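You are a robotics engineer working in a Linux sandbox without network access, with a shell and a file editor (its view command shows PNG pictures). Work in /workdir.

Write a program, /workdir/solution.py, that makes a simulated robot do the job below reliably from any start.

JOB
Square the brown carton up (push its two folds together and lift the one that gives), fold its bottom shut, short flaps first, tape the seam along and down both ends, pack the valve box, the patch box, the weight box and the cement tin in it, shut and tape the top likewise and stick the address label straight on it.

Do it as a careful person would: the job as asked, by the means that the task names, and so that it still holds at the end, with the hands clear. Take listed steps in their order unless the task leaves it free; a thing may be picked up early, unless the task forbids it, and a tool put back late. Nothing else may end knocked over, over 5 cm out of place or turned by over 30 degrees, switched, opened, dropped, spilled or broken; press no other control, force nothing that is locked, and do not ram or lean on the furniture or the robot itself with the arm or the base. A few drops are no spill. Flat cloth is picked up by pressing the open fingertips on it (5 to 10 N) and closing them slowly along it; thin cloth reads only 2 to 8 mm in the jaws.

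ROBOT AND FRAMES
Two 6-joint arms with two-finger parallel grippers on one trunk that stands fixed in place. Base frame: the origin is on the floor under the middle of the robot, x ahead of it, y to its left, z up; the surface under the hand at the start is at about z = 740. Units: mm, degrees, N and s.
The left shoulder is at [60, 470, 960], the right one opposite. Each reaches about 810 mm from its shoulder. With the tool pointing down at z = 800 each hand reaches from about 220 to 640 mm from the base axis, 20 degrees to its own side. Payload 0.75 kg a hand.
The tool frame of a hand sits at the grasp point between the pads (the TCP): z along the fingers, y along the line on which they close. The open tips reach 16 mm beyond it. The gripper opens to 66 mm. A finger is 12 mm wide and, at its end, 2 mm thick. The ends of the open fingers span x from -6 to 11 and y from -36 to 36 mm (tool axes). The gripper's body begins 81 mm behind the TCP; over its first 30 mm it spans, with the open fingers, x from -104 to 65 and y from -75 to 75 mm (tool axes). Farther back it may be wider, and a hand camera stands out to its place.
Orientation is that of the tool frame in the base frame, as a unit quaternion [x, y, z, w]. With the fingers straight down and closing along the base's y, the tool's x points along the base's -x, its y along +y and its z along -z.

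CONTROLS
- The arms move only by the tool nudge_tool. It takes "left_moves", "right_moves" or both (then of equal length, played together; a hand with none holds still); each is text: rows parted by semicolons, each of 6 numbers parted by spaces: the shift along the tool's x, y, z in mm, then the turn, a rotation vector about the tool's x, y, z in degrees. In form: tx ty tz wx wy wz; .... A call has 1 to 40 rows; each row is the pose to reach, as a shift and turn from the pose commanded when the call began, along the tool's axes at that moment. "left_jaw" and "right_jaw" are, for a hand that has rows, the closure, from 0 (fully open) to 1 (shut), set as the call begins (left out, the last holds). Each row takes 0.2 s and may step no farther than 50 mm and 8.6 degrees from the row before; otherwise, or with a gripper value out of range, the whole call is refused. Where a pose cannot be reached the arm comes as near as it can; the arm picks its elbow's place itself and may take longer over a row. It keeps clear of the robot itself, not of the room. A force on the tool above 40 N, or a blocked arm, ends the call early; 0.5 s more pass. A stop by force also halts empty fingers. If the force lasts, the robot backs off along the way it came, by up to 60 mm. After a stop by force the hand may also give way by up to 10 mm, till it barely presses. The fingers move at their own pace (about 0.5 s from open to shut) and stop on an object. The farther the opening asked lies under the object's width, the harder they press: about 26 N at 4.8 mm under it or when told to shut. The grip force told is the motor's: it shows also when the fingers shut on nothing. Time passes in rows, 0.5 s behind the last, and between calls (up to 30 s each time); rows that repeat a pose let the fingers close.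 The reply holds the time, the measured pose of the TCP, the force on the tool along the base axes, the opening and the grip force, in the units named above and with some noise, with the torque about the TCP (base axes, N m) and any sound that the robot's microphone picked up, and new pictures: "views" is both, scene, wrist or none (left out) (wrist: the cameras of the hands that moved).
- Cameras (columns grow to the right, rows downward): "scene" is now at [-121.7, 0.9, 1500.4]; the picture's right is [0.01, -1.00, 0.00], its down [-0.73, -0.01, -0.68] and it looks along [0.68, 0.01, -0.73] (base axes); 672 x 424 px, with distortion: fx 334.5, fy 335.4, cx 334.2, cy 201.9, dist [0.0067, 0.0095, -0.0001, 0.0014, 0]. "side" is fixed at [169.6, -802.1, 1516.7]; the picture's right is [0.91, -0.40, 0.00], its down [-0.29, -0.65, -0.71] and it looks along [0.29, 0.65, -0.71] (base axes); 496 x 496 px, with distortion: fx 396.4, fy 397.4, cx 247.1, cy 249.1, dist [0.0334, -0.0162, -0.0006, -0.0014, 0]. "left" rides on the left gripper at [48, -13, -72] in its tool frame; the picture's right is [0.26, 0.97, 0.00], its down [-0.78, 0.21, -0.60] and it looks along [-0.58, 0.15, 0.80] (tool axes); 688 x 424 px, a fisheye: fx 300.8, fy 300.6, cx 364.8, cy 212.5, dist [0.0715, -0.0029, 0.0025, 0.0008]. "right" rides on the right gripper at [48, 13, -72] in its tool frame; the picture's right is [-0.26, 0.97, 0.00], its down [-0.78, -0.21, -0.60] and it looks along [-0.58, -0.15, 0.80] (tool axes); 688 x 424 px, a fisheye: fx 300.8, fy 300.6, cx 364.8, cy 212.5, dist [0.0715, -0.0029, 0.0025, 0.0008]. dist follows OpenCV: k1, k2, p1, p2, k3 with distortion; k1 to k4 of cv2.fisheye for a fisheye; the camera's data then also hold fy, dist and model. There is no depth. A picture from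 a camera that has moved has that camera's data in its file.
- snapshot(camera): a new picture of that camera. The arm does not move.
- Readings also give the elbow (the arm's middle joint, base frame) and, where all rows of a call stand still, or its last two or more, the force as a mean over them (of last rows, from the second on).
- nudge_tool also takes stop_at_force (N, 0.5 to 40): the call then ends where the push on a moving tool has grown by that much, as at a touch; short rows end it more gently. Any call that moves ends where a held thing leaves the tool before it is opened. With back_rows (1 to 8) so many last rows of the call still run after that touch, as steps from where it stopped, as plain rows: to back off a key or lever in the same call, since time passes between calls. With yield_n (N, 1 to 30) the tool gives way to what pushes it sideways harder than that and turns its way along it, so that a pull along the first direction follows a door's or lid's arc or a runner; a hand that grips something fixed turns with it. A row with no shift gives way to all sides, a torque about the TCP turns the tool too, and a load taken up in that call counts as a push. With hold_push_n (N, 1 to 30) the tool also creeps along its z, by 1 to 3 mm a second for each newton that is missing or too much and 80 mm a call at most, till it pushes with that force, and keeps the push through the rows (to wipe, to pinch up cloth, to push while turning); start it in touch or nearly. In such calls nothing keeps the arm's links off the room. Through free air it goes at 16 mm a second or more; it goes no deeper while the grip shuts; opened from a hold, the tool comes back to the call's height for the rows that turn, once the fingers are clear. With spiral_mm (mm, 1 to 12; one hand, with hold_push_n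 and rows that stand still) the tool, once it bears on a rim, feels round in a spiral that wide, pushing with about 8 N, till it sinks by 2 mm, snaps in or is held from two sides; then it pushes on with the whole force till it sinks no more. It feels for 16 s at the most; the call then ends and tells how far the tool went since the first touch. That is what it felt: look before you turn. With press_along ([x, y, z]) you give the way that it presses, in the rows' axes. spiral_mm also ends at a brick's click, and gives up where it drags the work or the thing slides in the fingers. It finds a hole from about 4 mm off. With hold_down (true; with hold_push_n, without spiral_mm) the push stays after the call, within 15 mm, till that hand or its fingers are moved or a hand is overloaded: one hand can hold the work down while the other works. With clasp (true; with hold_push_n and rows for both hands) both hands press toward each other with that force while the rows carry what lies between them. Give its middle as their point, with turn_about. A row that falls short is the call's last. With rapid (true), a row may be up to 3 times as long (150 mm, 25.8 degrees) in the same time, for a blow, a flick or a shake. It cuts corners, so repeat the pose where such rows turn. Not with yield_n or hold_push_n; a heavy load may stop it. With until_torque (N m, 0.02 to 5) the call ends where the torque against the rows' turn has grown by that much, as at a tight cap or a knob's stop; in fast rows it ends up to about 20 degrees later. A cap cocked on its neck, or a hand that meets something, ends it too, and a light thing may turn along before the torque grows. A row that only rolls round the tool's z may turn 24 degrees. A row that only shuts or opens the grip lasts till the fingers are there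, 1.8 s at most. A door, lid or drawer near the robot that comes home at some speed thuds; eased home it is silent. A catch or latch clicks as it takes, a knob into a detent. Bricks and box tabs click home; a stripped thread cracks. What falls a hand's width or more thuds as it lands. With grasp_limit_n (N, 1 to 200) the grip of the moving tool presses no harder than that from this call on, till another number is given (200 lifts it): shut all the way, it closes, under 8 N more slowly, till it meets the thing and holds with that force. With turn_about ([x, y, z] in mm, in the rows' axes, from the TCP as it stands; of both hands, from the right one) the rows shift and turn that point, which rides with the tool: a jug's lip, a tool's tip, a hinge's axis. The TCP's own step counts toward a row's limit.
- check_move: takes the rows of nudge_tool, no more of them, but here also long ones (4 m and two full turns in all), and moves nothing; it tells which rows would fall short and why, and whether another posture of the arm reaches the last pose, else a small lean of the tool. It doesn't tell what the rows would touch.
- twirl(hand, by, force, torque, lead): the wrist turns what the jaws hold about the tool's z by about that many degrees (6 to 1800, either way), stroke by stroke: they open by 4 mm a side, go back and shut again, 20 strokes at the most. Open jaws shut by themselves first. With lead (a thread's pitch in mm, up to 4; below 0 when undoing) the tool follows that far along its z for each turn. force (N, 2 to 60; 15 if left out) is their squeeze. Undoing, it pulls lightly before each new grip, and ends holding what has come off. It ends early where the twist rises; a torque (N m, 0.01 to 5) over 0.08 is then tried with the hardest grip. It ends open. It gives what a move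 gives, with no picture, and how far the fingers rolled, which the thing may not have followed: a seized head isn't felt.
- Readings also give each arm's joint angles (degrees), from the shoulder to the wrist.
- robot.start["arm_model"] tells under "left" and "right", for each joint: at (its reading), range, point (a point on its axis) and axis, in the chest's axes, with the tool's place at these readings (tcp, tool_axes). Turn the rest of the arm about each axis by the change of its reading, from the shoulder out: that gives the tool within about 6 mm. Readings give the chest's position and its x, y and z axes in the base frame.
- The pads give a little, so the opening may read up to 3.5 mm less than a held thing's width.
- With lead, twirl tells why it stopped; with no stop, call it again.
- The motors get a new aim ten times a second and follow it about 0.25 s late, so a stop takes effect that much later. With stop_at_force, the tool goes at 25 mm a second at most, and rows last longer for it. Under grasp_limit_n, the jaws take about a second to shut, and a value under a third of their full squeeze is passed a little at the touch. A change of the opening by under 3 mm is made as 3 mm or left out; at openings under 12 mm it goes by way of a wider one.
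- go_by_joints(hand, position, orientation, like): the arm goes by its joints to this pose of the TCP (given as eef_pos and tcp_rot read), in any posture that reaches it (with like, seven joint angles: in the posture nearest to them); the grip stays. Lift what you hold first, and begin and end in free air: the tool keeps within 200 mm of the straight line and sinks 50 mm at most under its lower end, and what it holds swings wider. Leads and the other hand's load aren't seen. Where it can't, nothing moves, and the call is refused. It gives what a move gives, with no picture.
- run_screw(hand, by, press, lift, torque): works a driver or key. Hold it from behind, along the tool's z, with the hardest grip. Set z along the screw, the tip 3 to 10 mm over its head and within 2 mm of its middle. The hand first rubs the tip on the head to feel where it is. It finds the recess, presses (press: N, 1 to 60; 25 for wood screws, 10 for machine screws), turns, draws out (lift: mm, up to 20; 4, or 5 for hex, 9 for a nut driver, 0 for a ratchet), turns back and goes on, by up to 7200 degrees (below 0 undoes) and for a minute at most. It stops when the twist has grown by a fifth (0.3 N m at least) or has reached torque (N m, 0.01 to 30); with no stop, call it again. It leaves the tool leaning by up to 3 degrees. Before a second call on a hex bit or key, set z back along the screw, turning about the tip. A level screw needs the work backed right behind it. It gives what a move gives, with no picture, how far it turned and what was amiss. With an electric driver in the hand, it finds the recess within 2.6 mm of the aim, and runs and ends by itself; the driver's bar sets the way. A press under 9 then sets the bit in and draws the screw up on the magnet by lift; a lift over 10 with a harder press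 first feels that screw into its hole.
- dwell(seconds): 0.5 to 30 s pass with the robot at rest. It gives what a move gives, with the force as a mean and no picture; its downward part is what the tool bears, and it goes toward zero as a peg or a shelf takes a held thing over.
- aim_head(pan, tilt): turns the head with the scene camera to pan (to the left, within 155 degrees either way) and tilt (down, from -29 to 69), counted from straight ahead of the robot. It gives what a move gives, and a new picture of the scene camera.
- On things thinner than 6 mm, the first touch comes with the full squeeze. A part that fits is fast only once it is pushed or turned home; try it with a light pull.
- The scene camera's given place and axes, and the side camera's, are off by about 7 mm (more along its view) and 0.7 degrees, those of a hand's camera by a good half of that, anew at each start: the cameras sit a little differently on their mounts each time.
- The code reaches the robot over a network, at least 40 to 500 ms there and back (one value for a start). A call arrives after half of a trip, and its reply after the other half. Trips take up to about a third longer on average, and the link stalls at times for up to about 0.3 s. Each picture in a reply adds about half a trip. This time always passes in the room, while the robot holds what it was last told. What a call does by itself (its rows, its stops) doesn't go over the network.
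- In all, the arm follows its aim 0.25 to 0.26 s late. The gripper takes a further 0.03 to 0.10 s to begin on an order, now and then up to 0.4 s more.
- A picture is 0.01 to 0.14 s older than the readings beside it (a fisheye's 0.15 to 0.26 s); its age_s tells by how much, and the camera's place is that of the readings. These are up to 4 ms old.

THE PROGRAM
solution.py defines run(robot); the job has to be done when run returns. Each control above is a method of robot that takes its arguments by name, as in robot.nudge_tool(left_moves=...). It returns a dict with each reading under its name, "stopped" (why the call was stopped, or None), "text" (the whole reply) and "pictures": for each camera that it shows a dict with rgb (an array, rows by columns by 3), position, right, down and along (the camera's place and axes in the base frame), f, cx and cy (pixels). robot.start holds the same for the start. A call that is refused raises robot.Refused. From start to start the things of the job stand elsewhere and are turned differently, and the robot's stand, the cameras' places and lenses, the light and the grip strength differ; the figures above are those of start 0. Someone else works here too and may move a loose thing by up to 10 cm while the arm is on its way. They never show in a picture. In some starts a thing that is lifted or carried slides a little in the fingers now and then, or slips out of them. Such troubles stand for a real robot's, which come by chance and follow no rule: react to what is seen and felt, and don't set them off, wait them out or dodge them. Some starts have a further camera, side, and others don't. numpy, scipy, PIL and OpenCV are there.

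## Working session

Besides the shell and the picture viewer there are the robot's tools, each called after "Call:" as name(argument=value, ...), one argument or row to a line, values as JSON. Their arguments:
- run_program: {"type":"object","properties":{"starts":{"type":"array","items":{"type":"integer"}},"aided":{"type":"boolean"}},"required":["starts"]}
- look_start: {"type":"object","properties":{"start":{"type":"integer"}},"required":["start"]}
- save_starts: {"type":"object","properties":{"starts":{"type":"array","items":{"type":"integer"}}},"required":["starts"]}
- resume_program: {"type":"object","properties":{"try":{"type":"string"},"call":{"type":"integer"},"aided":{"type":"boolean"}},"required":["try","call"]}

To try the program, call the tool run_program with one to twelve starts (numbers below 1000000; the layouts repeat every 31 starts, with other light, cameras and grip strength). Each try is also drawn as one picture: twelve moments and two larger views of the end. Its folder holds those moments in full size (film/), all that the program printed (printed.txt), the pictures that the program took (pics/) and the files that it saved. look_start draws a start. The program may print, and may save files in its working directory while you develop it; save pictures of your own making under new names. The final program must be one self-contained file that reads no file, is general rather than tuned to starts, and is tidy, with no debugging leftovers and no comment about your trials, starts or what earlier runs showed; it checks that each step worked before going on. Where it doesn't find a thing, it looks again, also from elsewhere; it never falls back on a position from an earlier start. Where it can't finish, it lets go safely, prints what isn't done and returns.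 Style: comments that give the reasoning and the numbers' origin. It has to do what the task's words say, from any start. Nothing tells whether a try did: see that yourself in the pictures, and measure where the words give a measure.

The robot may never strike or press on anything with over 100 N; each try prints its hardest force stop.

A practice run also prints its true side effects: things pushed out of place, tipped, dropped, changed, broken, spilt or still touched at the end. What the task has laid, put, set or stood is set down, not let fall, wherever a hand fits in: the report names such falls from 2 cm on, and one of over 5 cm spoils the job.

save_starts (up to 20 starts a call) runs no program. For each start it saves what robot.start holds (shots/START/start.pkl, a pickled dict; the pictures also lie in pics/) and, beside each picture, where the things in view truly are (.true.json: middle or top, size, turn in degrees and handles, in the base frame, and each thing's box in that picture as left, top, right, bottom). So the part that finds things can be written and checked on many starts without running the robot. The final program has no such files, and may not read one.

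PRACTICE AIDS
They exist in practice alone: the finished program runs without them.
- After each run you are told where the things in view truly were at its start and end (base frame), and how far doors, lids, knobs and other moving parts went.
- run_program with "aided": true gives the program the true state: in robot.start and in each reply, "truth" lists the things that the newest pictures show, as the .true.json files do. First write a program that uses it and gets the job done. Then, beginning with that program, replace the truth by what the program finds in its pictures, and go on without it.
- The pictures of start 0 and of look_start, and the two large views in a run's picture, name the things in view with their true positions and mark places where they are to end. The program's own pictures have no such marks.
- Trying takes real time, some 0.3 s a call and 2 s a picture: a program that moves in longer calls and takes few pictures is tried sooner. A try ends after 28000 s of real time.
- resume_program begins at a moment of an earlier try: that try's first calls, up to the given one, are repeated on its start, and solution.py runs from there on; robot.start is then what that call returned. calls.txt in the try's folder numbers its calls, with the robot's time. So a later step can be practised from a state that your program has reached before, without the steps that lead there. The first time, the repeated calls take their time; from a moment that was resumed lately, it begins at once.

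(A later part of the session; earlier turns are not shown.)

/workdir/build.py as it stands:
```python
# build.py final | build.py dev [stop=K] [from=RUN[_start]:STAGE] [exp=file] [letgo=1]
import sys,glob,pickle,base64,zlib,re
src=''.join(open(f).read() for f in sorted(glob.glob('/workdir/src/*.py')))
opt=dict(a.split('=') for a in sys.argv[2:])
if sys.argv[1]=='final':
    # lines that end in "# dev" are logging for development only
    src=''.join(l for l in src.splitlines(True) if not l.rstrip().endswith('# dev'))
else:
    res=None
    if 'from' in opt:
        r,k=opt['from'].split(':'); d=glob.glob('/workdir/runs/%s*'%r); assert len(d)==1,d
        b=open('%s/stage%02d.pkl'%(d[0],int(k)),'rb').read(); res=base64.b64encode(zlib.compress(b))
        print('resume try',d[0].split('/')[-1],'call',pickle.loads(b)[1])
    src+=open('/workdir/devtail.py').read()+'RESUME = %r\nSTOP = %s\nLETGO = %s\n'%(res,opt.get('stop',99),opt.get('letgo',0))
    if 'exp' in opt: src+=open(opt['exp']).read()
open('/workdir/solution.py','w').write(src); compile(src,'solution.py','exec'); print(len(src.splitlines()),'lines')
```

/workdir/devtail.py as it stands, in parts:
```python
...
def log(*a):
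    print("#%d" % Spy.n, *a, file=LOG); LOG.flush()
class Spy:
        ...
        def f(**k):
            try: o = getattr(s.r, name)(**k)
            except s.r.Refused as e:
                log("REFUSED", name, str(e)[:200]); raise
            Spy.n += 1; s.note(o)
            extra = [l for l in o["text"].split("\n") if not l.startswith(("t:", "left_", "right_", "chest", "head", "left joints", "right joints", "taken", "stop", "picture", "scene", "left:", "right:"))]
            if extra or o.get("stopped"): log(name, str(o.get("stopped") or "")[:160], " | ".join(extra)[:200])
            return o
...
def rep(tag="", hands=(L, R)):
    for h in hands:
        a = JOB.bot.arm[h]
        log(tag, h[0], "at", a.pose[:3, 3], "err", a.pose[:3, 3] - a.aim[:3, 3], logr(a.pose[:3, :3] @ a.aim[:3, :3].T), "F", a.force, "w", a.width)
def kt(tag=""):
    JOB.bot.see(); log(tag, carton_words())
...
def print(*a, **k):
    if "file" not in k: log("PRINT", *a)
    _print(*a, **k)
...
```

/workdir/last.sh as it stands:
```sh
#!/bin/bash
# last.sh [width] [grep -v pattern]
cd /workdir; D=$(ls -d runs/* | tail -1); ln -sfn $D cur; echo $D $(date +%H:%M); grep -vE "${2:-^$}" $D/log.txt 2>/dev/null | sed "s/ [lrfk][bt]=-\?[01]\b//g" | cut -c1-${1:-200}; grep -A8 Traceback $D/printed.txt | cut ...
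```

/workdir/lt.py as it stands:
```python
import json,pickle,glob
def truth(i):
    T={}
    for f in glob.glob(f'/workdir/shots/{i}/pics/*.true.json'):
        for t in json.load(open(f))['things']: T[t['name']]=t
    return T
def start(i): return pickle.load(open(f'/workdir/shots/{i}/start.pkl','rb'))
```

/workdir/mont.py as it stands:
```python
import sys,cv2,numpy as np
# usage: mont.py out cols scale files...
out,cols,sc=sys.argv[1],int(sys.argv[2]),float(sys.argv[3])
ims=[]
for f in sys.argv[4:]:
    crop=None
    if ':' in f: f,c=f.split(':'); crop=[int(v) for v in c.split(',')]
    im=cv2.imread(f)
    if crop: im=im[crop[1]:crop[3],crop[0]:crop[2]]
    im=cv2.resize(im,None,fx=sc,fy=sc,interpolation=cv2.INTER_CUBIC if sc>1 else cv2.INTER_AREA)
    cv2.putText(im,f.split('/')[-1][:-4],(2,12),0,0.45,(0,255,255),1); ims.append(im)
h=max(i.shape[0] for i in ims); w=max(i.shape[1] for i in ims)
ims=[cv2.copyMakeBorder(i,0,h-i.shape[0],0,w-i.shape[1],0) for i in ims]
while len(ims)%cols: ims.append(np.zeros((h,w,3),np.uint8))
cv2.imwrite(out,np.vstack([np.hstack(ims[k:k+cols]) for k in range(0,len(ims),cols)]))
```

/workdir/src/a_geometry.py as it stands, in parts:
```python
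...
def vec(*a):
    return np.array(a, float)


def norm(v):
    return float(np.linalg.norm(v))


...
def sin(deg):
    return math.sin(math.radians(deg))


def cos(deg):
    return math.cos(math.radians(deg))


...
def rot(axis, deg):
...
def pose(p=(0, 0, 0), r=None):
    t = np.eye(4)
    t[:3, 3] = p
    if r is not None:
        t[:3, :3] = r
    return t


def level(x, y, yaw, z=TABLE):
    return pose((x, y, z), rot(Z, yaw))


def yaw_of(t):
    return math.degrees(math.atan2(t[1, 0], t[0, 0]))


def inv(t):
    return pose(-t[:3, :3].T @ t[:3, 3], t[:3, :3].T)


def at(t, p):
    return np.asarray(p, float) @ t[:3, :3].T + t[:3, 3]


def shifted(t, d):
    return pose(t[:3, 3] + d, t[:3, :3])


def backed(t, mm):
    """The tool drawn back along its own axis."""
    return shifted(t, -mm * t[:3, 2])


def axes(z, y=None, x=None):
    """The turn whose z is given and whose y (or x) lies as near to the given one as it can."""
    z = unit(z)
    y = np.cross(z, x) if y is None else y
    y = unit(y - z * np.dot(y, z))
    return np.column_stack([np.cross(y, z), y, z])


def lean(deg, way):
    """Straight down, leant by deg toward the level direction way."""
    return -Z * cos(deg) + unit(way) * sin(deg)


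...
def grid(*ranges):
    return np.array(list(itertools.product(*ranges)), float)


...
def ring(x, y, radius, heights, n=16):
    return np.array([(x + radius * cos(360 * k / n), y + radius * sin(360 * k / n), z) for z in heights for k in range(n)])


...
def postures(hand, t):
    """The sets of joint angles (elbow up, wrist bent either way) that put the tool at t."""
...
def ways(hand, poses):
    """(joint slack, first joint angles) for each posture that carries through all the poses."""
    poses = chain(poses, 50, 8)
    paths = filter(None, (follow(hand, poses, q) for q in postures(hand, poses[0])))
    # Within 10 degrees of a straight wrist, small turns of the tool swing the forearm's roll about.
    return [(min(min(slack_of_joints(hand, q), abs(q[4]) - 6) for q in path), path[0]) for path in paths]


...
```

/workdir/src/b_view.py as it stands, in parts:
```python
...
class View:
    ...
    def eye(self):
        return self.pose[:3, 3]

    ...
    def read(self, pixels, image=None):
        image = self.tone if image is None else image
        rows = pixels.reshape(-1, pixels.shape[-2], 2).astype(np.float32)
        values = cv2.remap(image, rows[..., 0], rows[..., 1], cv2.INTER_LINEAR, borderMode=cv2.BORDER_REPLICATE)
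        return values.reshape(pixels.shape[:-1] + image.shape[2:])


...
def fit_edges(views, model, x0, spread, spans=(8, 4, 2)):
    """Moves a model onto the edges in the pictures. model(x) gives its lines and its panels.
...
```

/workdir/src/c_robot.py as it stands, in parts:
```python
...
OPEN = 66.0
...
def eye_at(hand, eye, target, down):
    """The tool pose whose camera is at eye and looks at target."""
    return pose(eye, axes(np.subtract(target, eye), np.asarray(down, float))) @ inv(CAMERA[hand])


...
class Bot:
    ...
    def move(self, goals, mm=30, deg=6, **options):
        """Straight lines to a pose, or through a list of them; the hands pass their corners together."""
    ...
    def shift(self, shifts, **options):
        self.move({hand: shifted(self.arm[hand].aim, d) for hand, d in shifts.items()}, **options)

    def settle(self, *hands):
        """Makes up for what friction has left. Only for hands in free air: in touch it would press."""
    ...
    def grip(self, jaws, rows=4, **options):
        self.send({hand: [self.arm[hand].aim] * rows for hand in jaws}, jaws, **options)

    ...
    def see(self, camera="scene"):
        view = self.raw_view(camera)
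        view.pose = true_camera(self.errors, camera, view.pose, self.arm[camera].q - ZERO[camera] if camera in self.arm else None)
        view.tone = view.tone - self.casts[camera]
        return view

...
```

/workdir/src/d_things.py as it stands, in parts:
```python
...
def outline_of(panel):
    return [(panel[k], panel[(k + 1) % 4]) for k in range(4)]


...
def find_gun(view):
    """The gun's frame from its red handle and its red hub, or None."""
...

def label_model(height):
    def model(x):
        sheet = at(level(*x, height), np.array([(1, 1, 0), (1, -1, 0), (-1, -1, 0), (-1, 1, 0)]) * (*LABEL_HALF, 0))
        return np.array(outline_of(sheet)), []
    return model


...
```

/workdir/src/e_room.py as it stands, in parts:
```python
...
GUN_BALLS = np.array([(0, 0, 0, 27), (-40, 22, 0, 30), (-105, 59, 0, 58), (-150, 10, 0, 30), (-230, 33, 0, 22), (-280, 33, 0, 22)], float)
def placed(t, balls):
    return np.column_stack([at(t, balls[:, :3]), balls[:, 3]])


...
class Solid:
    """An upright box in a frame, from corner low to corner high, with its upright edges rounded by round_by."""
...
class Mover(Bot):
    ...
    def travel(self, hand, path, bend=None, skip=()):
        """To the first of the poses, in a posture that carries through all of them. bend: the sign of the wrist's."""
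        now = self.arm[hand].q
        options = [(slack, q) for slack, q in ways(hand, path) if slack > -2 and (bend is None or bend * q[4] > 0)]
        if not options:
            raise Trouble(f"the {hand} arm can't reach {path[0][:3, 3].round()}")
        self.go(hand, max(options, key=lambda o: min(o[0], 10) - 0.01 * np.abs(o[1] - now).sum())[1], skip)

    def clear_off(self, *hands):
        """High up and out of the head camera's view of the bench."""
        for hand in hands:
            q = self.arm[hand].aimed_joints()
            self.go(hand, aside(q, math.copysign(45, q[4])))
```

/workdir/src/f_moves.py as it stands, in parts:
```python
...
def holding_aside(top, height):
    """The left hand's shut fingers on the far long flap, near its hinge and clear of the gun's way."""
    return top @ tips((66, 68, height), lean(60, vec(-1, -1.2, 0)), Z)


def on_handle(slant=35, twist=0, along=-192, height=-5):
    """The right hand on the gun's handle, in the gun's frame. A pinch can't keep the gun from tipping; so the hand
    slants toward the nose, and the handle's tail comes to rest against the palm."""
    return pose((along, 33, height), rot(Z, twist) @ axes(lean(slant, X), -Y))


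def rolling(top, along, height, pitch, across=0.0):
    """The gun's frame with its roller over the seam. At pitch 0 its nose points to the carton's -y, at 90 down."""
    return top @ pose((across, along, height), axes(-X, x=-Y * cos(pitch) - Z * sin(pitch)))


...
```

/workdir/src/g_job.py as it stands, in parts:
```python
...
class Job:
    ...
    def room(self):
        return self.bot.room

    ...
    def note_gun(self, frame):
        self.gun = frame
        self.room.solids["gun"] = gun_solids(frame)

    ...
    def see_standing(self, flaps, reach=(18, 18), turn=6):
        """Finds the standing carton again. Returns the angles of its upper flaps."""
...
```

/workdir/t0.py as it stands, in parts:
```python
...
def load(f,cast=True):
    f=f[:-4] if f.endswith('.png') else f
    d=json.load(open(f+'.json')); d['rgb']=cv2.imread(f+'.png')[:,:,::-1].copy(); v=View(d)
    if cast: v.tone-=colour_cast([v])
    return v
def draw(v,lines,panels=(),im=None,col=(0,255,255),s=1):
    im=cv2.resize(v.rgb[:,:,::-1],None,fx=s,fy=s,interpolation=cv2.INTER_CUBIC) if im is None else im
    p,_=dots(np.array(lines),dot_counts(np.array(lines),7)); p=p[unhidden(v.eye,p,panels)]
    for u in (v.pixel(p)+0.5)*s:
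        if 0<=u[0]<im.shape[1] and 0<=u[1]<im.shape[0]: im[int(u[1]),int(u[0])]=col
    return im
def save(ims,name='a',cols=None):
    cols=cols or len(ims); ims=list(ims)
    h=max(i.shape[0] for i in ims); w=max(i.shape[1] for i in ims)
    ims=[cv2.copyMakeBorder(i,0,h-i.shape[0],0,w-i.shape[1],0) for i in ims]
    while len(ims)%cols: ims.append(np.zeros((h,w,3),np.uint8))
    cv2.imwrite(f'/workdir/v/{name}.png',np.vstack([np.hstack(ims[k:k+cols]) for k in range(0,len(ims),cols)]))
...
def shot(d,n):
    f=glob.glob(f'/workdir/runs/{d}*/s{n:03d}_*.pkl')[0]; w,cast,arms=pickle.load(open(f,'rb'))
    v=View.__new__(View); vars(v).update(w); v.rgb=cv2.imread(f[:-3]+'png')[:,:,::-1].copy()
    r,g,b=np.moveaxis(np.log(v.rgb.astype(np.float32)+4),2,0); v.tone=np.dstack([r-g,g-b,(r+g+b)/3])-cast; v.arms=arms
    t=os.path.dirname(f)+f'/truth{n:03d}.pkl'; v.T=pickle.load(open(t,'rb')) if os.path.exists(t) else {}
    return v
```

```bash
cd /workdir && cat > t12.py <<'E'
exec(open('mock.py').read().split("if __name__")[0])
H=on_handle(47,0,-196,-10)
for n in (3,25,29,20,14):
    J=pickle.load(open(f'/tmp/job{n}.pkl','rb')); g=J.gun; print(n,g[:2,3].round(),round(yaw_of(g)))
    for sl in (10,35,48):
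        G0=on_handle(sl)
        print('  ',sl,[[q.round() for q in postures(R,t)][:1] for t in (g@pose((60,10,150))@G0,g@G0,shifted(g@G0,190*Z))])
E
python3 t12.py | sed 's/array//g; s/\.//g'
```

```text
3 [ 619 -574] 1
   10 [[([ -9,  13, 102,   2,  55, 169])], [([-13,  24, 123,   6,  24, 161])], [([-13,   0, 111,   3,  59, 165])]]
   35 [[([-12,   3, 123,  21,  20, 150])], [([-17,  23, 139, 147,  19,  17])], [([-17, -11, 130,  21,  28, 146])]]
   48 [[([-13,   2, 132,  98,  11,  72])], [([-19,  28, 145, 157,  42,   4])], [([-19, -13, 140,  64,  17, 103])]]
25 [ 611 -571] -13
   10 [[([  -3,   13,  102,   -2,   55, -169])], [([  -3,   23,  123,   -4,   23, -166])], [([  -3,   -0,  111,   -2,   59, -169])]]
   35 [[([  -1,    4,  123,  -21,   21, -150])], [([   0,   23,  140, -155,   18,  -13])], [([   0,  -11,  131,  -17,   27, -154])]]
   48 [[([  1,   3, 132, -98,  10, -73])], [([   2,   28,  145, -163,   42,   -2])], [([   2,  -14,  140,  -60,   13, -111])]]
29 [ 657 -564] 0
   10 [[([ -7,  19,  93,   1,  58, 173])], [([ -9,  28, 115,   3,  28, 169])], [([ -9,   6, 103,   2,  60, 171])]]
   35 [[([ -8,   9, 115,  12,  21, 163])], [([-11,  25, 132, 153,  14,  18])], [([-11,  -5, 124,  14,  27, 158])]]
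   48 [[([ -9,   8, 125,  90,   6,  84])], [([-13,  30, 138, 164,  36,   4])], [([-13,  -7, 134,  55,  11, 117])]]
20 [ 639 -641] -14
   10 [[([ -12,   20,   92,   -0,   58, -178])], [([ -13,   28,  114,   -0,   28, -179])], [([ -13,    7,  103,   -0,   60, -179])]]
   35 [[([ -11,   10,  115,   -4,   21, -174])], [([ -13,   25,  132, -176,   13,   -2])], [([ -13,   -5,  124,   -2,   26, -177])]]
   48 [[([-11,   8, 124, -92,   2, -86])], [([ -12,   30,  138, -178,   36,   -1])], [([ -12,   -7,  134,  -12,    6, -167])]]
14 [ 658 -588] 31
   10 [[([-21,  25,  84,   9,  65, 124])], [([-28,  36,  98,  13,  42, 111])], [([-28,  18,  87,   9,  70, 118])]]
   35 [[([-30,  20,  99,  41,  50,  95])], [([-38,  36, 107,  58,  39,  63])], [([-38,  14, 100,  39,  59,  92])]]
   48 [[([-34,  20, 105,  61,  50,  75])], [([-43,  40, 109,  76,  47,  43])], [([-43,  15, 105,  56,  59,  76])]]
```

```bash
cd /workdir && sed -i 's/def on_handle(slant=35, twist=0, along=-192, height=-5):/def on_handle(slant, twist=0, along=-192, height=-5):/' src/f_moves.py && cat > x2.py <<'E'

def true_gun():
    t = Spy.T.get("red tape gun")
    if not t: return "no gun"
    c, h = (at(inv(JOB.bot.arm[R].pose), np.array(p) + (5, -4.5, 0)) for p in (t["centre"], t["handles"][0])); d = c - h
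    phi = math.degrees(math.atan2(d[2], d[0])); slip = math.degrees(math.asin(-d[1] / norm(d))) - 10
    r = axes(lean(phi, X), -Y).T @ rot(Z, slip)
    G = pose(h - r @ vec(-235, 34, 0), r)
    return "phi %.1f slip %.1f tcp %s roller %s" % (phi, slip, inv(G)[:3, 3], (inv(JOB.top) @ JOB.bot.arm[R].pose @ G)[:3, 3])
def experiment(J):
    bot = J.bot; right = bot.arm[R]
    bot.clear_off(R)
    log(J.see_standing((90, 90, 90, 90))); g = find_gun(bot.see()); log("gun", g[:3, 3], yaw_of(g)); J.note_gun(g)
    def paths(tw):
        tool = J.gun @ on_handle(12, tw)
        return [shifted(tool, J.gun[:3, :3] @ (60, 10, 150)), backed(tool, 60), tool, shifted(tool, 170 * Z)]
    tw = max((0, 4, -4, 8, -8, 12, -12), key=lambda tw: min(8, max([s for s, q in ways(R, paths(tw)) if q[4] > 0], default=-99)))
    log("twist", tw)
    bot.travel(R, paths(tw), 1); bot.grip({R: OPEN}, 2)
    v = bot.see(R); g = find_gun(v); log("gun", g is not None and (g[:3, 3], yaw_of(g)), Spy.T.get("red tape gun"))
    if g is not None: J.note_gun(g)
    p = paths(tw)
    bot.move({R: p[1]}); bot.settle(R); bot.see(R)
    bot.move({R: p[2]}, mm=12); bot.settle(R); bot.see(R)
    bot.grip({R: 0}, 7, grasp_limit_n=14); rep("grip", [R])
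    bot.move({R: p[3]}, mm=12, rest=2); bot.see(); log(true_gun()); bot.see(R)
    bot.grip({R: 0}, 4, grasp_limit_n=200); rep("grip", [R]); bot.see(); log(true_gun()); bot.see(R)
    H = on_handle(47, 0, -196, -10)
    right.load = placed(inv(H), GUN_BALLS); del J.room.solids["gun"]
    J.room.solids["back"] = [Solid(np.eye(4), (J.room.front + 422, -1200, 0), (1200, 900, 1150))]
    P = lambda *a: rolling(J.top, *a) @ H
    bot.travel(R, [P(-200, 20, 135), P(-175, -45, 145)], 1); bot.grip({R: 0}, 2); bot.see(); log(true_gun()); bot.see(R); rep()
E
python3 build.py dev from=076:7 exp=x2.py
```

```text
resume try 076_start0 call 168
1794 lines
```

Call:
resume_program(
  try="076_start0",
  call=168,
  aided=true,
)

```text
start 0: the program ran to its end; ended at 380 s after 23 calls; force stops 0; side effects: depot carton back bottom is still touched; depot carton front bottom is still touched; depot gun is still touched; picture: runs/077_start0/film.png
truly, at the start (base frame, mm): brown carton middle [440.0, -215.0, 742.0], turned -90.0 degrees; valve box middle [290.0, -31.0, 761.0], turned -102.0 degrees; brown carton inside top [395.0, -215.0, 828.0], turned -90.0 degrees; patch box middle [338.0, 147.0, 756.0], turned -21.0 degrees; weight box middle [435.0, 77.0, 757.0], turned 72.0 degrees; cement tin middle [445.0, 0.0, 766.0], turned -90.0 degrees; address label middle [555.0, 30.0, 815.0], turned -90.0 degrees; brown carton back wall middle [440.0, -385.0, 752.0], turned to 178.0 degrees (shut 90.0, open 0.0); brown carton back top flap middle [534.0, -385.0, 752.0], turned to 0.0 degrees (shut 90.0, open 0.0); brown carton right wall middle [440.0, -420.0, 745.0], turned to 2.0 degrees (shut 90.0, open 0.0); brown carton right top flap middle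 [530.0, -420.0, 745.0], turned to -0.0 degrees (shut 90.0, open 0.0); brown carton back bottom flap middle [346.0, -385.0, 752.0], turned to 0.0 degrees (shut 90.0, open 0.0); brown carton front top flap middle [534.0, -215.0, 742.0], turned to 0.0 degrees (shut 90.0, open 0.0); brown carton right bottom flap middle [350.0, -420.0, 745.0], turned to -0.0 degrees (shut 90.0, open 0.0); brown carton left wall middle [440.0, -180.0, 749.0], turned to 2.0 degrees (shut 90.0, open 0.0); brown carton left top flap middle [530.0, -180.0, 749.0], turned to 0.0 degrees (shut 90.0, open 0.0)
truly, at the end (base frame, mm): brown carton middle [305.0, -234.0, 876.0], turned -54.0 degrees; valve box middle [287.0, 257.0, 761.0], turned -89.0 degrees; brown carton inside top [376.0, -183.0, 921.0], turned -54.0 degrees; patch box middle [338.0, 147.0, 756.0], turned -21.0 degrees; cement tin middle [513.0, 143.0, 766.0], turned -91.0 degrees; address label middle [555.0, 30.0, 815.0], turned -90.0 degrees; brown carton front bottom flap middle [340.0, -208.0, 927.0], turned to 90.3 degrees (shut 90.0, open 0.0); brown carton back bottom flap middle [414.0, -161.0, 927.0], turned to 90.3 degrees (shut 90.0, open 0.0); brown carton left bottom flap middle [330.0, -121.0, 923.0], turned to 90.0 degrees (shut 90.0, open 0.0); red tape gun middle [575.0, -461.0, 1005.0], turned 126.0 degrees; brown carton right bottom flap middle [424.0, -248.0, 923.0], turned to 90.0 degrees (shut 90.0, open 0.0); brown carton back wall middle [449.0, -135.0, 876.0], turned to 91.5 degrees (shut 90.0, open 0.0); brown carton left wall middle [306.0, -86.0, 876.0], turned to 88.5 degrees (shut 90.0, open 0.0); brown carton right wall middle [449.0, -283.0, 876.0], turned to 88.5 degrees (shut 90.0, open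 0.0); brown carton front top flap middle [306.0, -233.0, 783.0], turned to 1.6 degrees (shut 90.0, open 0.0); brown carton left top flap middle [306.0, -86.0, 787.0], turned to 0.8 degrees (shut 90.0, open 0.0)
truly, parts that move: brown carton back wall turns from 90 (shut) to 0 (open) degrees: 178 at the start, 86.5 to 178 on the way, 91.5 at the end; brown carton back top flap turns from 90 (shut) to 0 (open) degrees: 0 at the start, 0 to 2.1 on the way, 0.7 at the end; brown carton right wall turns from 90 (shut) to 0 (open) degrees: 2 at the start, 2 to 93.5 on the way, 88.5 at the end; brown carton right top flap turns from 90 (shut) to 0 (open) degrees: -0 at the start, -0.1 to -0 on the way, -0.1 at the end; brown carton back bottom flap turns from 90 (shut) to 0 (open) degrees: 0 at the start, -0.1 to 90.3 on the way, 90.3 at the end; brown carton front top flap turns from 90 (shut) to 0 (open) degrees: 0 at the start, -0.6 to 1.6 on the way, 1.6 at the end; brown carton right bottom flap turns from 90 (shut) to 0 (open) degrees: -0 at the start, -0 to 122.4 on the way, 90 at the end; brown carton left wall turns from 90 (shut) to 0 (open) degrees: 2 at the start, 2 to 93.5 on the way, 88.5 at the end
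```

```bash
cd /workdir && ./last.sh 250; python3 mont.py v/a.png 3 0.7 cur/s*_right.png
```

```text
runs/077_start0 03:31
#170 standing [ 382.  -189.3   35.8   -2.5   86.6   86.7   93.6   88.2] 0.58 K [ 377.1 -184.5  876.3] yaw 35.9 l_z 0.00 h_z -1.00 th 88 lb=90 rb=90 fb=90 kb=90
#170 [86.6 86.7 93.6 88.2]
#171 gun [ 609.1 -664.8  769. ] 4.506021346539224
#171 twist 0
#174 gun (array([ 611.7, -661.3,  769. ]), 5.7110359113237905) {'name': 'red tape gun', 'centre': [464.0, -623.0, 769.0], 'size': [307.0, 125.0, 58.0], 'yaw': 5.0, 'tilt': 0, 'foot_top_z': [740.0, 798.0], 'handles': [[372.0, -648.0, 769.0]]}
#181 grip r at [ 417.3 -645.4  761.7] err [-0.1  2.1 -2.3] [ 0.2 -0.2 -0.1] F [0.8 0.5 4.6] w 22.2
#183 phi 48.0 slip 1.2 tcp [-197.9   36.4  -13.6] roller [-109.8 -499.6 -107.6]
#185 grip r at [ 416.7 -646.5  930.5] err [-0.7  1.1 -3.5] [-0.1  0.8  0.7] F [  0.5   1.  -11.9] w 21.8
#186 phi 48.1 slip 0.8 tcp [-198.6   36.2  -13.3] roller [-110.4 -502.1 -105.5]
#190 phi 48.0 slip 0.5 tcp [-194.2   30.8  -10.8] roller [  -0.5 -205.5   11.1]
#191  l at [ 366.4 -172.7  937.5] err [ 3.3 -2.9 32. ] [-2.7 -1.8 -0.9] F [-0.1 -0.4 14.2] w 65.5
#191  r at [ 602.  -477.4 1056.8] err [ 0.  -0.6 -5.5] [-1.1  0.4  0.2] F [-19.7   7.   -7.6] w 21.8
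```

View /workdir/v/a.png

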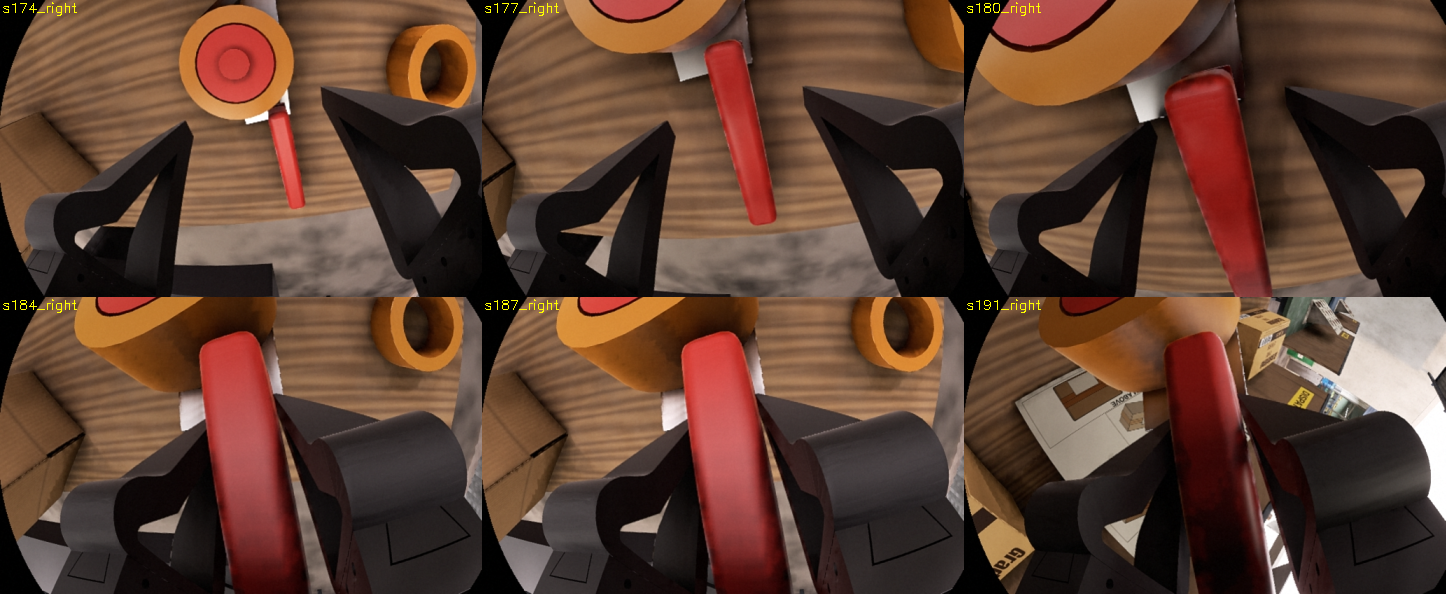

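```bash
cd /workdir && cat > t13.py <<'E'
exec(open('t0.py').read())
V={n:shot('077',n) for n in (174,177,180,184,187,191)}
def circ(cx,cy,r,z,n=24):
    p=ring(cx,cy,r,[z],n); return list(zip(p,np.roll(p,-1,0)))
def m(x):
    G=level(x[0],x[1],5.7,769)
    lines=circ(-105,59,x[2],x[3])+circ(-105,59,x[4],x[5])
    return at(G,np.array(lines)),[]
x,s=fit_edges([V[174],V[177],V[180]],m,(611.7,-661.3,54,24,37.5,25),(5,5,3,3,3,3),(10,6,4,2)); print(x,s)
ims=[]
for n in (174,177,180):
    G=level(x[0],x[1],5.7,769); l=list(m(x)[0])+list(at(G,np.array(circ(-105,59,x[2],-24)+outline_of(np.array([(-295,22,17),(-168,22,17),(-168,44,17),(-295,44,17)],float)))))
    ims.append(draw(V[n],l,s=1.5)[:500,150:750])
save(ims)
E
python3 t13.py
```

```text
[ 610.4 -661.9   54.6   26.2   37.8   25.4] 0.7980070932252114
```

View /workdir/v/a.png

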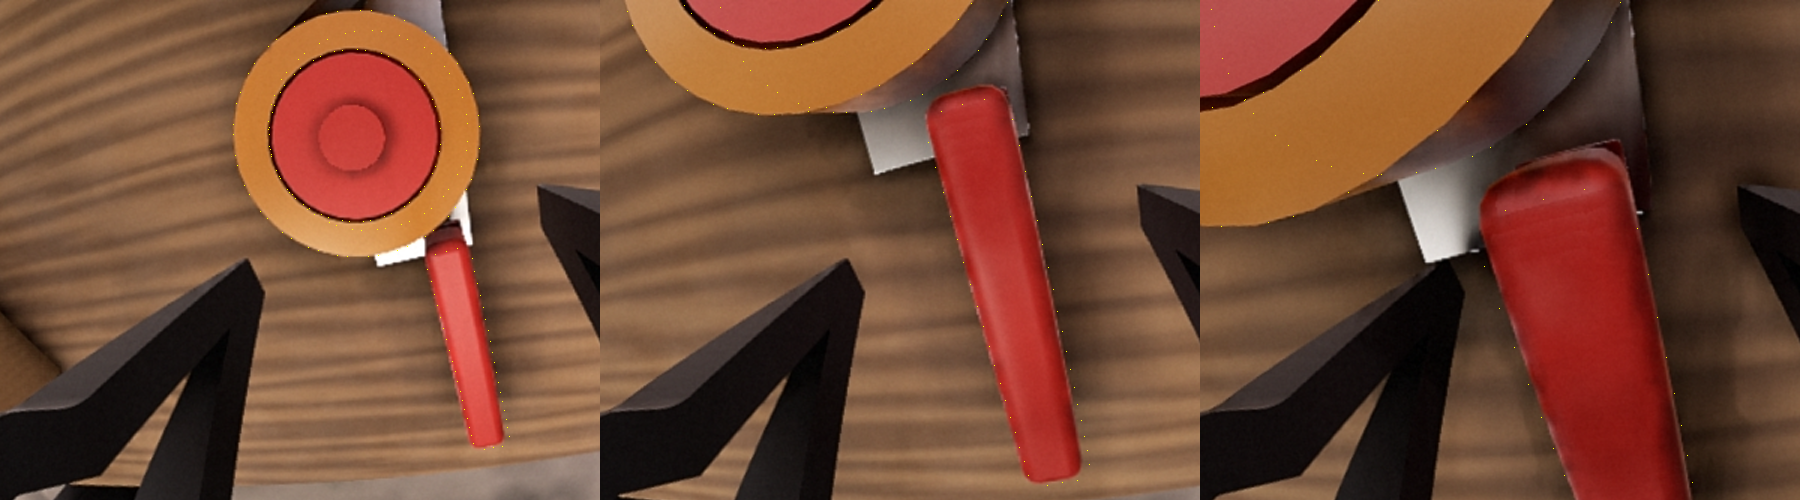

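```bash
cd /workdir && python3 - <<'E'
p='src/d_things.py'; s=open(p).read()
s=s.replace('''def label_model(height):''','''def rim(radius, height, first, last):
    points = [(-105 + radius * cos(a), 59 + radius * sin(a), height) for a in np.linspace(first, last, 1 + (last - first) // 12)]
    return list(zip(points, points[1:]))


def held_gun_model(tool):
    """The rims of the tape roll, as far as the holding hand's camera sees them. x: as for on_handle."""
    lines = np.array(rim(55, 24, 100, 290) + rim(38, 24, 110, 280) + rim(55, -24, 140, 260))
    handle = np.array([[(-295, 21, 17), (-166, 21, 17), (-166, 45, 17), (-295, 45, 17)]])
    return lambda x: tuple(at(tool @ inv(on_handle(*x)), part) for part in (lines, handle))


def label_model(height):''')
open(p,'w').write(s)
E
cat > t14.py <<'E'
exec(open('t0.py').read())
ims=[]
for n in (184,187,191):
    v=shot('077',n); m=held_gun_model(v.arms[R])
    for x0 in ((47,0,-196,-10),(44,4,-196,-10),(50,-4,-196,-10),(47,0,-190,-5),(47,6,-200,-14)):
        t0=time.time(); x,s=fit_edges([v],m,x0,(4,5,5,5),(24,12,6,3)); print(n,x0,x,round(s,2),inv(on_handle(*x))[:3,3],round(time.time()-t0,2))
    ims.append(draw(v,*m(x),s=1.5)[:260,120:620])
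save(ims)
E
python3 t14.py
```

```text
184 (47, 0, -196, -10) [  48.1   -1.2 -195.6  -12.5] 0.8 [140.2  28.9 137.8] 0.01
184 (44, 4, -196, -10) [  48.    -1.1 -195.6  -12.3] 0.78 [140.5  29.1 137.5] 0.01
184 (50, -4, -196, -10) [  48.2   -1.2 -195.6  -12.5] 0.8 [140.1  28.8 137.9] 0.01
184 (47, 0, -190, -5) [  47.6   -2.4 -193.7   -0.9] 0.19 [132.1  24.7 143.4] 0.01
184 (47, 6, -200, -14) [  50.7    5.9 -204.5  -15.7] 0.42 [139.   53.7 144.7] 0.01
187 (47, 0, -196, -10) [  48.1   -1.  -195.8  -12. ] 0.8 [140.   29.5 138.2] 0.01
187 (44, 4, -196, -10) [  47.9   -0.9 -195.7  -11.8] 0.76 [140.3  29.8 137.8] 0.01
187 (50, -4, -196, -10) [  48.1   -1.  -195.9  -12. ] 0.82 [140.   29.5 138.3] 0.01
187 (47, 0, -190, -5) [  46.7    2.  -190.8   -2. ] 0.22 [131.3  39.7 136.6] 0.01
187 (47, 6, -200, -14) [  46.2    8.1 -203.   -13.3] 0.35 [145.6  61.1 132.4] 0.01
191 (47, 0, -196, -10) [  48.5   -1.7 -195.7  -13.1] 0.8 [140.   27.2 138.7] 0.01
191 (44, 4, -196, -10) [  48.4   -1.7 -195.8  -13. ] 0.8 [140.3  27.3 138.5] 0.01
191 (50, -4, -196, -10) [  48.5   -1.7 -195.7  -13.1] 0.8 [140.1  27.2 138.6] 0.01
191 (47, 0, -190, -5) [  49.5   -1.7 -194.4   -2.5] 0.31 [128.8  27.4 146.8] 0.01
191 (47, 6, -200, -14) [  47.3    5.8 -204.2  -15.9] 0.4 [147.2  53.4 136.1] 0.01
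```

View /workdir/v/a.png

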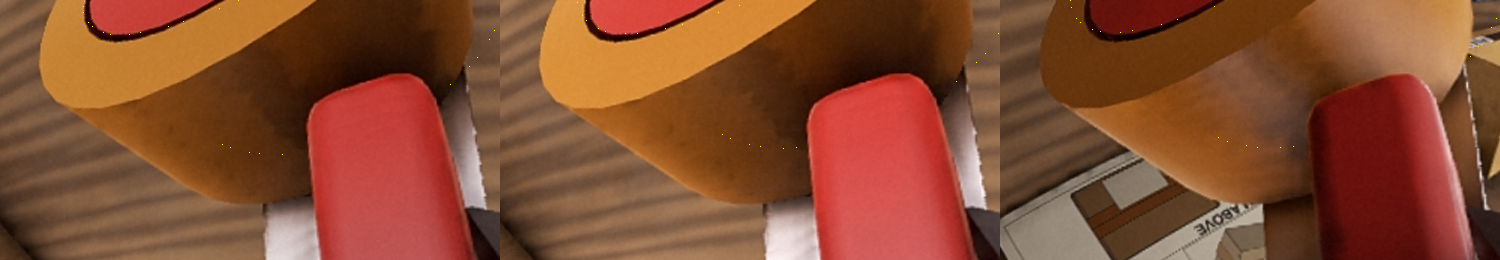

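```bash
cd /workdir
cat > x3.py <<'E'

def held(J, tag=""):
    bot = J.bot; v = bot.see(R); m = held_gun_model(bot.arm[R].pose)
    x, s = max((fit_edges([v], m, g, (4, 5, 5, 5), (24, 12, 6, 3)) for g in grid((43, 49), range(-12, 13, 4), (-196,), (-17, -11, -5))), key=lambda f: f[1])
    G = inv(J.top) @ bot.arm[R].pose @ inv(on_handle(*x))
    log(tag, "held", x, "%.2f" % s, "roller", G[:3, 3], "lag", J.top[:3, :3].T @ (bot.arm[R].pose - bot.arm[R].aim)[:3, 3], "F", J.top[:3, :3].T @ bot.arm[R].force, "w", bot.arm[R].width)
    return x
def experiment(J):
    bot = J.bot; right = bot.arm[R]; top = J.top
    x = held(J); H = on_handle(*x)
    def go(*pts, **k):
        bot.move({R: [rolling(top, *p) @ H for p in pts]}, **{"mm": 8, "deg": 4, **k}); held(J, str(pts[-1]))
    bot.shift({L: -15 * Z})
    go((-165, -50, 145), mm=20); bot.settle(R); held(J)
    go((-125, -50, 145), mm=5); go((-112, -50, 145), mm=5); go((-112, -25, 145), mm=5); go((-112, 5, 145), mm=5); kt()
    go((-150, 5, 140), (-140, 38, 115), (-116, 35, 90)); go((-116, 6, 90), mm=5); go((-35, 6, 90))
    bot.shift({L: 100 * Z}, mm=15); bot.grip({L: 0}, 1)
    bot.travel(L, [holding_aside(top, 50), holding_aside(top, -35)]); bot.move({L: holding_aside(top, -35)}, mm=8); rep("", [L]); kt()
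    go((40, 6, 90)); go((120, 6, 90)); go((128, 25, 85), (146, 15, 55), (150, 5, 22)); go((120, 5, 22), mm=5); go((120, -20, 22), mm=5); go((120, -45, 22), mm=5); kt()
    go((150, -40, 30), (160, -10, 58)); go((160, 110, 70), mm=12); kt()
    bot.shift({L: 100 * Z}, mm=15)
    bot.travel(R, [rolling(top, -200, 120, 100) @ H], 1)
    bot.grip({L: OPEN}, 1); bot.travel(L, [eye_at(L, at(top, (0, 260, 90)), at(top, (0, 122, -20)), -Z)]); bot.grip({L: OPEN}, 2); bot.see(L); kt()
E
python3 build.py dev from=077:99 exp=x3.py
```

```text
resume try 077_start0 call 191
1797 lines
```

Call:
resume_program(
  try="077_start0",
  call=191,
  aided=true,
)

```text
start 0: the program ran to its end; ended at 466 s after 51 calls; force stops 0; side effects: depot gun is still touched; picture: runs/078_start0/film.png
truly, at the start (base frame, mm): brown carton middle [440.0, -215.0, 742.0], turned -90.0 degrees; valve box middle [290.0, -31.0, 761.0], turned -102.0 degrees; brown carton inside top [395.0, -215.0, 828.0], turned -90.0 degrees; patch box middle [338.0, 147.0, 756.0], turned -21.0 degrees; weight box middle [435.0, 77.0, 757.0], turned 72.0 degrees; cement tin middle [445.0, 0.0, 766.0], turned -90.0 degrees; address label middle [555.0, 30.0, 815.0], turned -90.0 degrees; brown carton back wall middle [440.0, -385.0, 752.0], turned to 178.0 degrees (shut 90.0, open 0.0); brown carton back top flap middle [534.0, -385.0, 752.0], turned to 0.0 degrees (shut 90.0, open 0.0); brown carton right wall middle [440.0, -420.0, 745.0], turned to 2.0 degrees (shut 90.0, open 0.0); brown carton right top flap middle [530.0, -420.0, 745.0], turned to -0.0 degrees (shut 90.0, open 0.0); brown carton back bottom flap middle [346.0, -385.0, 752.0], turned to 0.0 degrees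 (shut 90.0, open 0.0); brown carton front top flap middle [534.0, -215.0, 742.0], turned to 0.0 degrees (shut 90.0, open 0.0); brown carton right bottom flap middle [350.0, -420.0, 745.0], turned to -0.0 degrees (shut 90.0, open 0.0); brown carton left wall middle [440.0, -180.0, 749.0], turned to 2.0 degrees (shut 90.0, open 0.0); brown carton left top flap middle [530.0, -180.0, 749.0], turned to 0.0 degrees (shut 90.0, open 0.0)
truly, at the end (base frame, mm): brown carton middle [305.0, -234.0, 876.0], turned -54.0 degrees; valve box middle [287.0, 257.0, 761.0], turned -89.0 degrees; brown carton inside top [375.0, -183.0, 921.0], turned -54.0 degrees; patch box middle [338.0, 147.0, 756.0], turned -21.0 degrees; weight box middle [435.0, 77.0, 757.0], turned 72.0 degrees; cement tin middle [513.0, 143.0, 766.0], turned -91.0 degrees; address label middle [555.0, 30.0, 815.0], turned -90.0 degrees; red tape gun middle [539.0, -406.0, 1168.0], turned 135.0 degrees; brown carton left wall middle [305.0, -86.0, 876.0], turned to 88.6 degrees (shut 90.0, open 0.0); brown carton left bottom flap middle [330.0, -121.0, 923.0], turned to 90.0 degrees (shut 90.0, open 0.0); brown carton left top flap middle [306.0, -86.0, 787.0], turned to 0.8 degrees (shut 90.0, open 0.0); brown carton front bottom flap middle [340.0, -209.0, 927.0], turned to 90.2 degrees (shut 90.0, open 0.0); brown carton back bottom flap middle [413.0, -161.0, 927.0], turned to 90.3 degrees (shut 90.0, open 0.0); brown carton back wall middle [448.0, -135.0, 876.0], turned to 91.4 degrees (shut 90.0, open 0.0); brown carton right bottom flap middle [424.0, -248.0, 923.0], turned to 90.0 degrees (shut 90.0, open 0.0); brown carton front top flap middle [306.0, -233.0, 783.0], turned to 1.7 degrees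 (shut 90.0, open 0.0)
truly, parts that move: brown carton back wall turns from 90 (shut) to 0 (open) degrees: 178 at the start, 91.4 to 178 on the way, 91.4 at the end; brown carton back top flap turns from 90 (shut) to 0 (open) degrees: 0 at the start, 0 to 0.5 on the way, 0.5 at the end; brown carton right wall turns from 90 (shut) to 0 (open) degrees: 2 at the start, 2 to 88.6 on the way, 88.6 at the end; brown carton right top flap turns from 90 (shut) to 0 (open) degrees: -0 at the start, -0 to -0 on the way, -0 at the end; brown carton back bottom flap turns from 90 (shut) to 0 (open) degrees: 0 at the start, 0 to 90.3 on the way, 90.3 at the end; brown carton front top flap turns from 90 (shut) to 0 (open) degrees: 0 at the start, 0 to 1.7 on the way, 1.7 at the end; brown carton right bottom flap turns from 90 (shut) to 0 (open) degrees: -0 at the start, -0 to 90 on the way, 90 at the end; brown carton left wall turns from 90 (shut) to 0 (open) degrees: 2 at the start, 2 to 88.6 on the way, 88.6 at the end
```

```bash
cd /workdir && ./last.sh 200 | sed 's/ l_z.*//'; python3 mont.py v/a.png 2 1 cur/s*_left.png $(ls cur/s*_scene.png | tail -1)
```

```text
runs/078_start0 03:36
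#192  held [  48.6   -1.8 -195.9  -13.4] 0.82 roller [  -0.8 -205.3    7.8] lag [-0.3 -0.5 -5.5] F [-11.3  16.6  -8.8] w 21.8
#195 (-165, -50, 145) held [  47.8   -1.  -195.5  -12.1] 0.72 roller [  -4.  -165.4  -57. ] lag [-0.5  0.7 -6.5] F [ 0.4 -2.4  1.8] w 21.8
#197  held [  47.9   -0.8 -194.8  -12.4] 0.75 roller [  -0.6 -166.7  -47.3] lag [ 1.4 -1.   1.1] F [-2.5  6.3 -8.7] w 21.8
#199 (-125, -50, 145) held [  48.    -2.  -195.3  -12.8] 0.72 roller [  -1.4 -134.6  -58.8] lag [-2.  -6.7 -4.4] F [ 11.3 -20.2  -6.8] w 22.0
#201 (-112, -50, 145) held [  46.3   -5.3 -194.6  -10.9] 0.59 roller [  -5.4 -133.2  -70.4] lag [ -3.4 -11.1  -4.7] F [ 10.  -22.2  -8.6] w 23.0
#203 (-112, -25, 145) held [  49.1   12.9 -197.7  -17. ] 0.45 roller [  -5.2 -101.6    9.6] lag [-3.1 -5.9 -7.2] F [  1.1  -4.3 -11.7] w 23.8
#205 (-112, 5, 145) held [  49.2   -0.5 -194.2  -15. ] 0.46 roller [  -2.1 -118.7   -1.9] lag [-2.2 -5.2 -7.2] F [  0.3  -4.3 -10.8] w 23.8
#206  K [ 376.8 -184.6  876.2] yaw 35.9
#208 (-116, 35, 90) held [  48.2   -2.8 -197.9  -12.1] 0.56 roller [  -3.7 -117.5   25. ] lag [ 1.1  0.5 -8.1] F [13.  -4.9  2. ] w 22.0
#209 nudge_tool  heard: rip
#210 (-116, 6, 90) held [  49.3   -2.3 -197.5  -14.9] 0.62 roller [   2.8 -115.9   10.2] lag [-1.   2.1  6.4] F [10.7 -4.6 10.6] w 22.0
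#211 nudge_tool  heard: rip, rip
#212 (-35, 6, 90) held [  46.5   -1.1 -197.3  -13.1] 0.65 roller [ -5.6 -34.1  12. ] lag [-2.1 -1.6  6.7] F [10.7 -2.4  9.2] w 22.0
#216  l at [400.8 -86.5 942.8] err [ 4.1 -4.8 42.8] [-3.7 -1.8  0.5] F [ 4.3 -4.  21.7] w 0.0
#217  K [ 376.8 -184.5  876.1] yaw 35.9
#218 nudge_tool  heard: rip, rip
#219 (40, 6, 90) held [  46.3   -1.5 -197.4  -12.6] 0.57 roller [-4.1 41.6 11.5] lag [-0.2 -1.6  6. ] F [-8.1 -4.6 -1.6] w 22.0
#220 nudge_tool  heard: rip, rip
#221 (120, 6, 90) held [  46.4   -0.5 -196.6  -13.4] 0.61 roller [-12.  130.7   2.6] lag [-2.   2.8 -5.1] F [-10.3  -3.8 -10.3] w 22.0
#223 (150, 5, 22) held [  44.3   -0.9 -196.8  -13.6] 0.59 roller [-17.7 155.6  -6.3] lag [-0.7  1.7 -7.1] F [-14.2 -23.8  -7. ] w 22.0
#225 (120, 5, 22) held [  45.6   -0.2 -198.4  -13.2] 0.78 roller [-13.3 130.8 -13.6] lag [-3.2  6.4 -9.1] F [14.5 27.4 -4.1] w 22.2
#227 (120, -20, 22) held [  44.1    0.8 -198.3  -12.9] 0.78 roller [-17.  131.9 -40. ] lag [-2.9  4.7 -7.4] F [0.8 4.9 0.9] w 22.2
#229 (120, -45, 22) held [  43.     3.4 -195.5  -14.8] 0.78 roller [-24.3 140.2 -70.4] lag [-4.   3.6 -6.5] F [1.7 6.6 0.2] w 22.2
#230  K [ 376.6 -184.4  876.2] yaw 36.1
#232 (160, -10, 58) held [  45.7    0.6 -197.7  -13.3] 0.77 roller [-13.6 170.5 -23.7] lag [-0.   1.5 -9.9] F [13.7 17.4  0.7] w 22.2
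#233 nudge_tool  heard: snap
#234 (160, 110, 70) held [  47.7    0.8 -196.2  -14.2] 0.78 roller [ -7.8 172.1 101.7] lag [-0.5  2.8 -7.1] F [-16.  -13.3 -19.9] w 22.2
#235  K [ 376.5 -184.5  876.1] yaw 36.0
#242  K [ 376.5 -184.5  876.2] yaw 36.0
```

View /workdir/v/a.png

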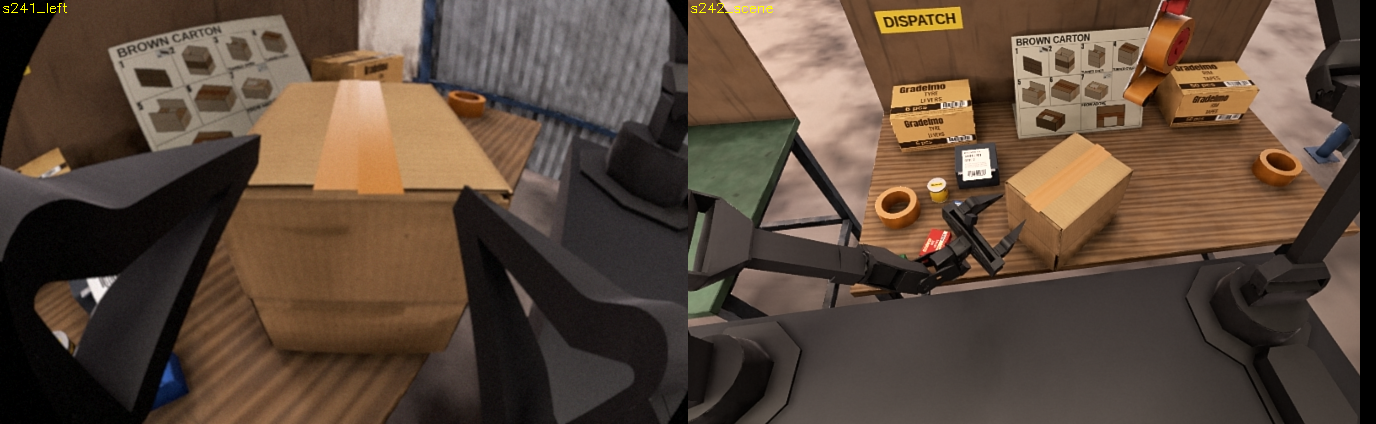

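```bash
cd /workdir && python3 mont.py v/a.png 3 0.75 cur/s201_right.png:60,0,560,260 cur/s203_right.png:60,0,560,260 cur/s205_right.png:60,0,560,260 cur/s208_right.png:60,0,560,260 cur/s219_right.png:60,0,560,260 cur/s206_scene.png:172,40,672,300; grep -E "roller|heard" runs/060_start8/log.txt runs/061_start8/log.txt | cut -c20-170 | head -24
```

```text
.txt:  #205 ['heard: rip']
.txt:#206 in 135 -105 roller [  -2.8 -119.2  -32.1] 23.8 true [  -3.7 -136.1  -50.3] K [ 425.2 -190.   876.1]
.txt:#208 up roller [  -3.7 -116.8  -19.5] 23.8 true [  -6.6 -136.8  -39.6] K [ 425.2 -190.   876.1]
.txt:#210 up roller [  -4.5 -116.3   -7.4] 23.8 true [  -7.7 -138.1  -28.5] K [ 425.2 -190.   876.1]
.txt:#212 up roller [  -5.4 -116.     5.4] 23.8 true [  -8.8 -136.7  -14.8] K [ 425.2 -190.   876.1]
.txt:#216 in 135 -88 roller [  -5.4 -101.9  -34.7] 23.8 true [  -5.7 -136.1  -55.3] K [ 416.  -178.3  876.1]
.txt:#218 up roller [  -6.1 -101.3  -22.6] 23.8 true [  -7.1 -136.7  -43.5] K [ 416.  -178.3  876.1]
.txt:#220 up roller [  -6.4 -101.2   -8.8] 23.8 true [  -8.2 -138.   -31.4] K [ 416.  -178.3  876.1]
.txt:#222 up roller [  -6.2 -101.8    2.3] 23.8 true [  -7.4 -138.6  -20.4] K [ 416.  -178.3  876.1]
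.txt:  #206 ['heard: rip']
.txt:#207 in roller [  -0.6 -120.3  -26. ] 23.8 true [   2.2 -137.   -43.7] K [ 425.2 -190.   876.1]
.txt:  #208 ['heard: rip']
.txt:#209 up roller [   1.1 -118.    12.5] 23.4 true [   3.9 -136.6   -3. ] K [ 425.2 -190.   876.1]
.txt:  #211 ['heard: rip, rip']
.txt:#212 top roller [  -3.2 -119.1  -10.2] 23.1 true [  -1.2 -137.9  -12. ] K [ 425.2 -190.   876.1]
.txt:#214 top roller [ -1.4 -85.4  -4.2] 27.4 true [  -5.1 -132.5    4.3] K [ 425.2 -190.   876.1]
.txt:  #220 ['heard: snap']
.txt:#221 top roller [-1.2 43.8 -7.4] 19.1 true [-106.7  -20.8   12. ] K [ 376.  -124.5  876.1]
.txt:#223 end roller [ -2.  123.5 -12.5] 19.1 true [-114.1   63.6    4.4] K [ 379.3 -122.5  876.1]
.txt:#225 off roller [ -0.8 158.3  -3.5] 19.1 true [-112.9  101.3    7.7] K [ 379.5 -122.5  876.1]
.txt:#227 down roller [ -2.2 152.5 -33.2] 19.1 true [-135.   110.1  -15.2] K [ 379.5 -122.5  876.1]
.txt:#229 press roller [ -0.3 127.9 -35.4] 19.1 true [-149.5  102.7  -11.5] K [ 379.5 -122.5  876.1]
.txt:#231 press roller [  0.1 115.5 -34.2] 19.1 true [-148.7   88.8  -10.6] K [ 379.5 -122.5  876.1]
.txt:#233 press roller [ -0.2 103.  -34.6] 19.1 true [-146.8   75.   -12.4] K [ 379.5 -122.5  876.1]
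```

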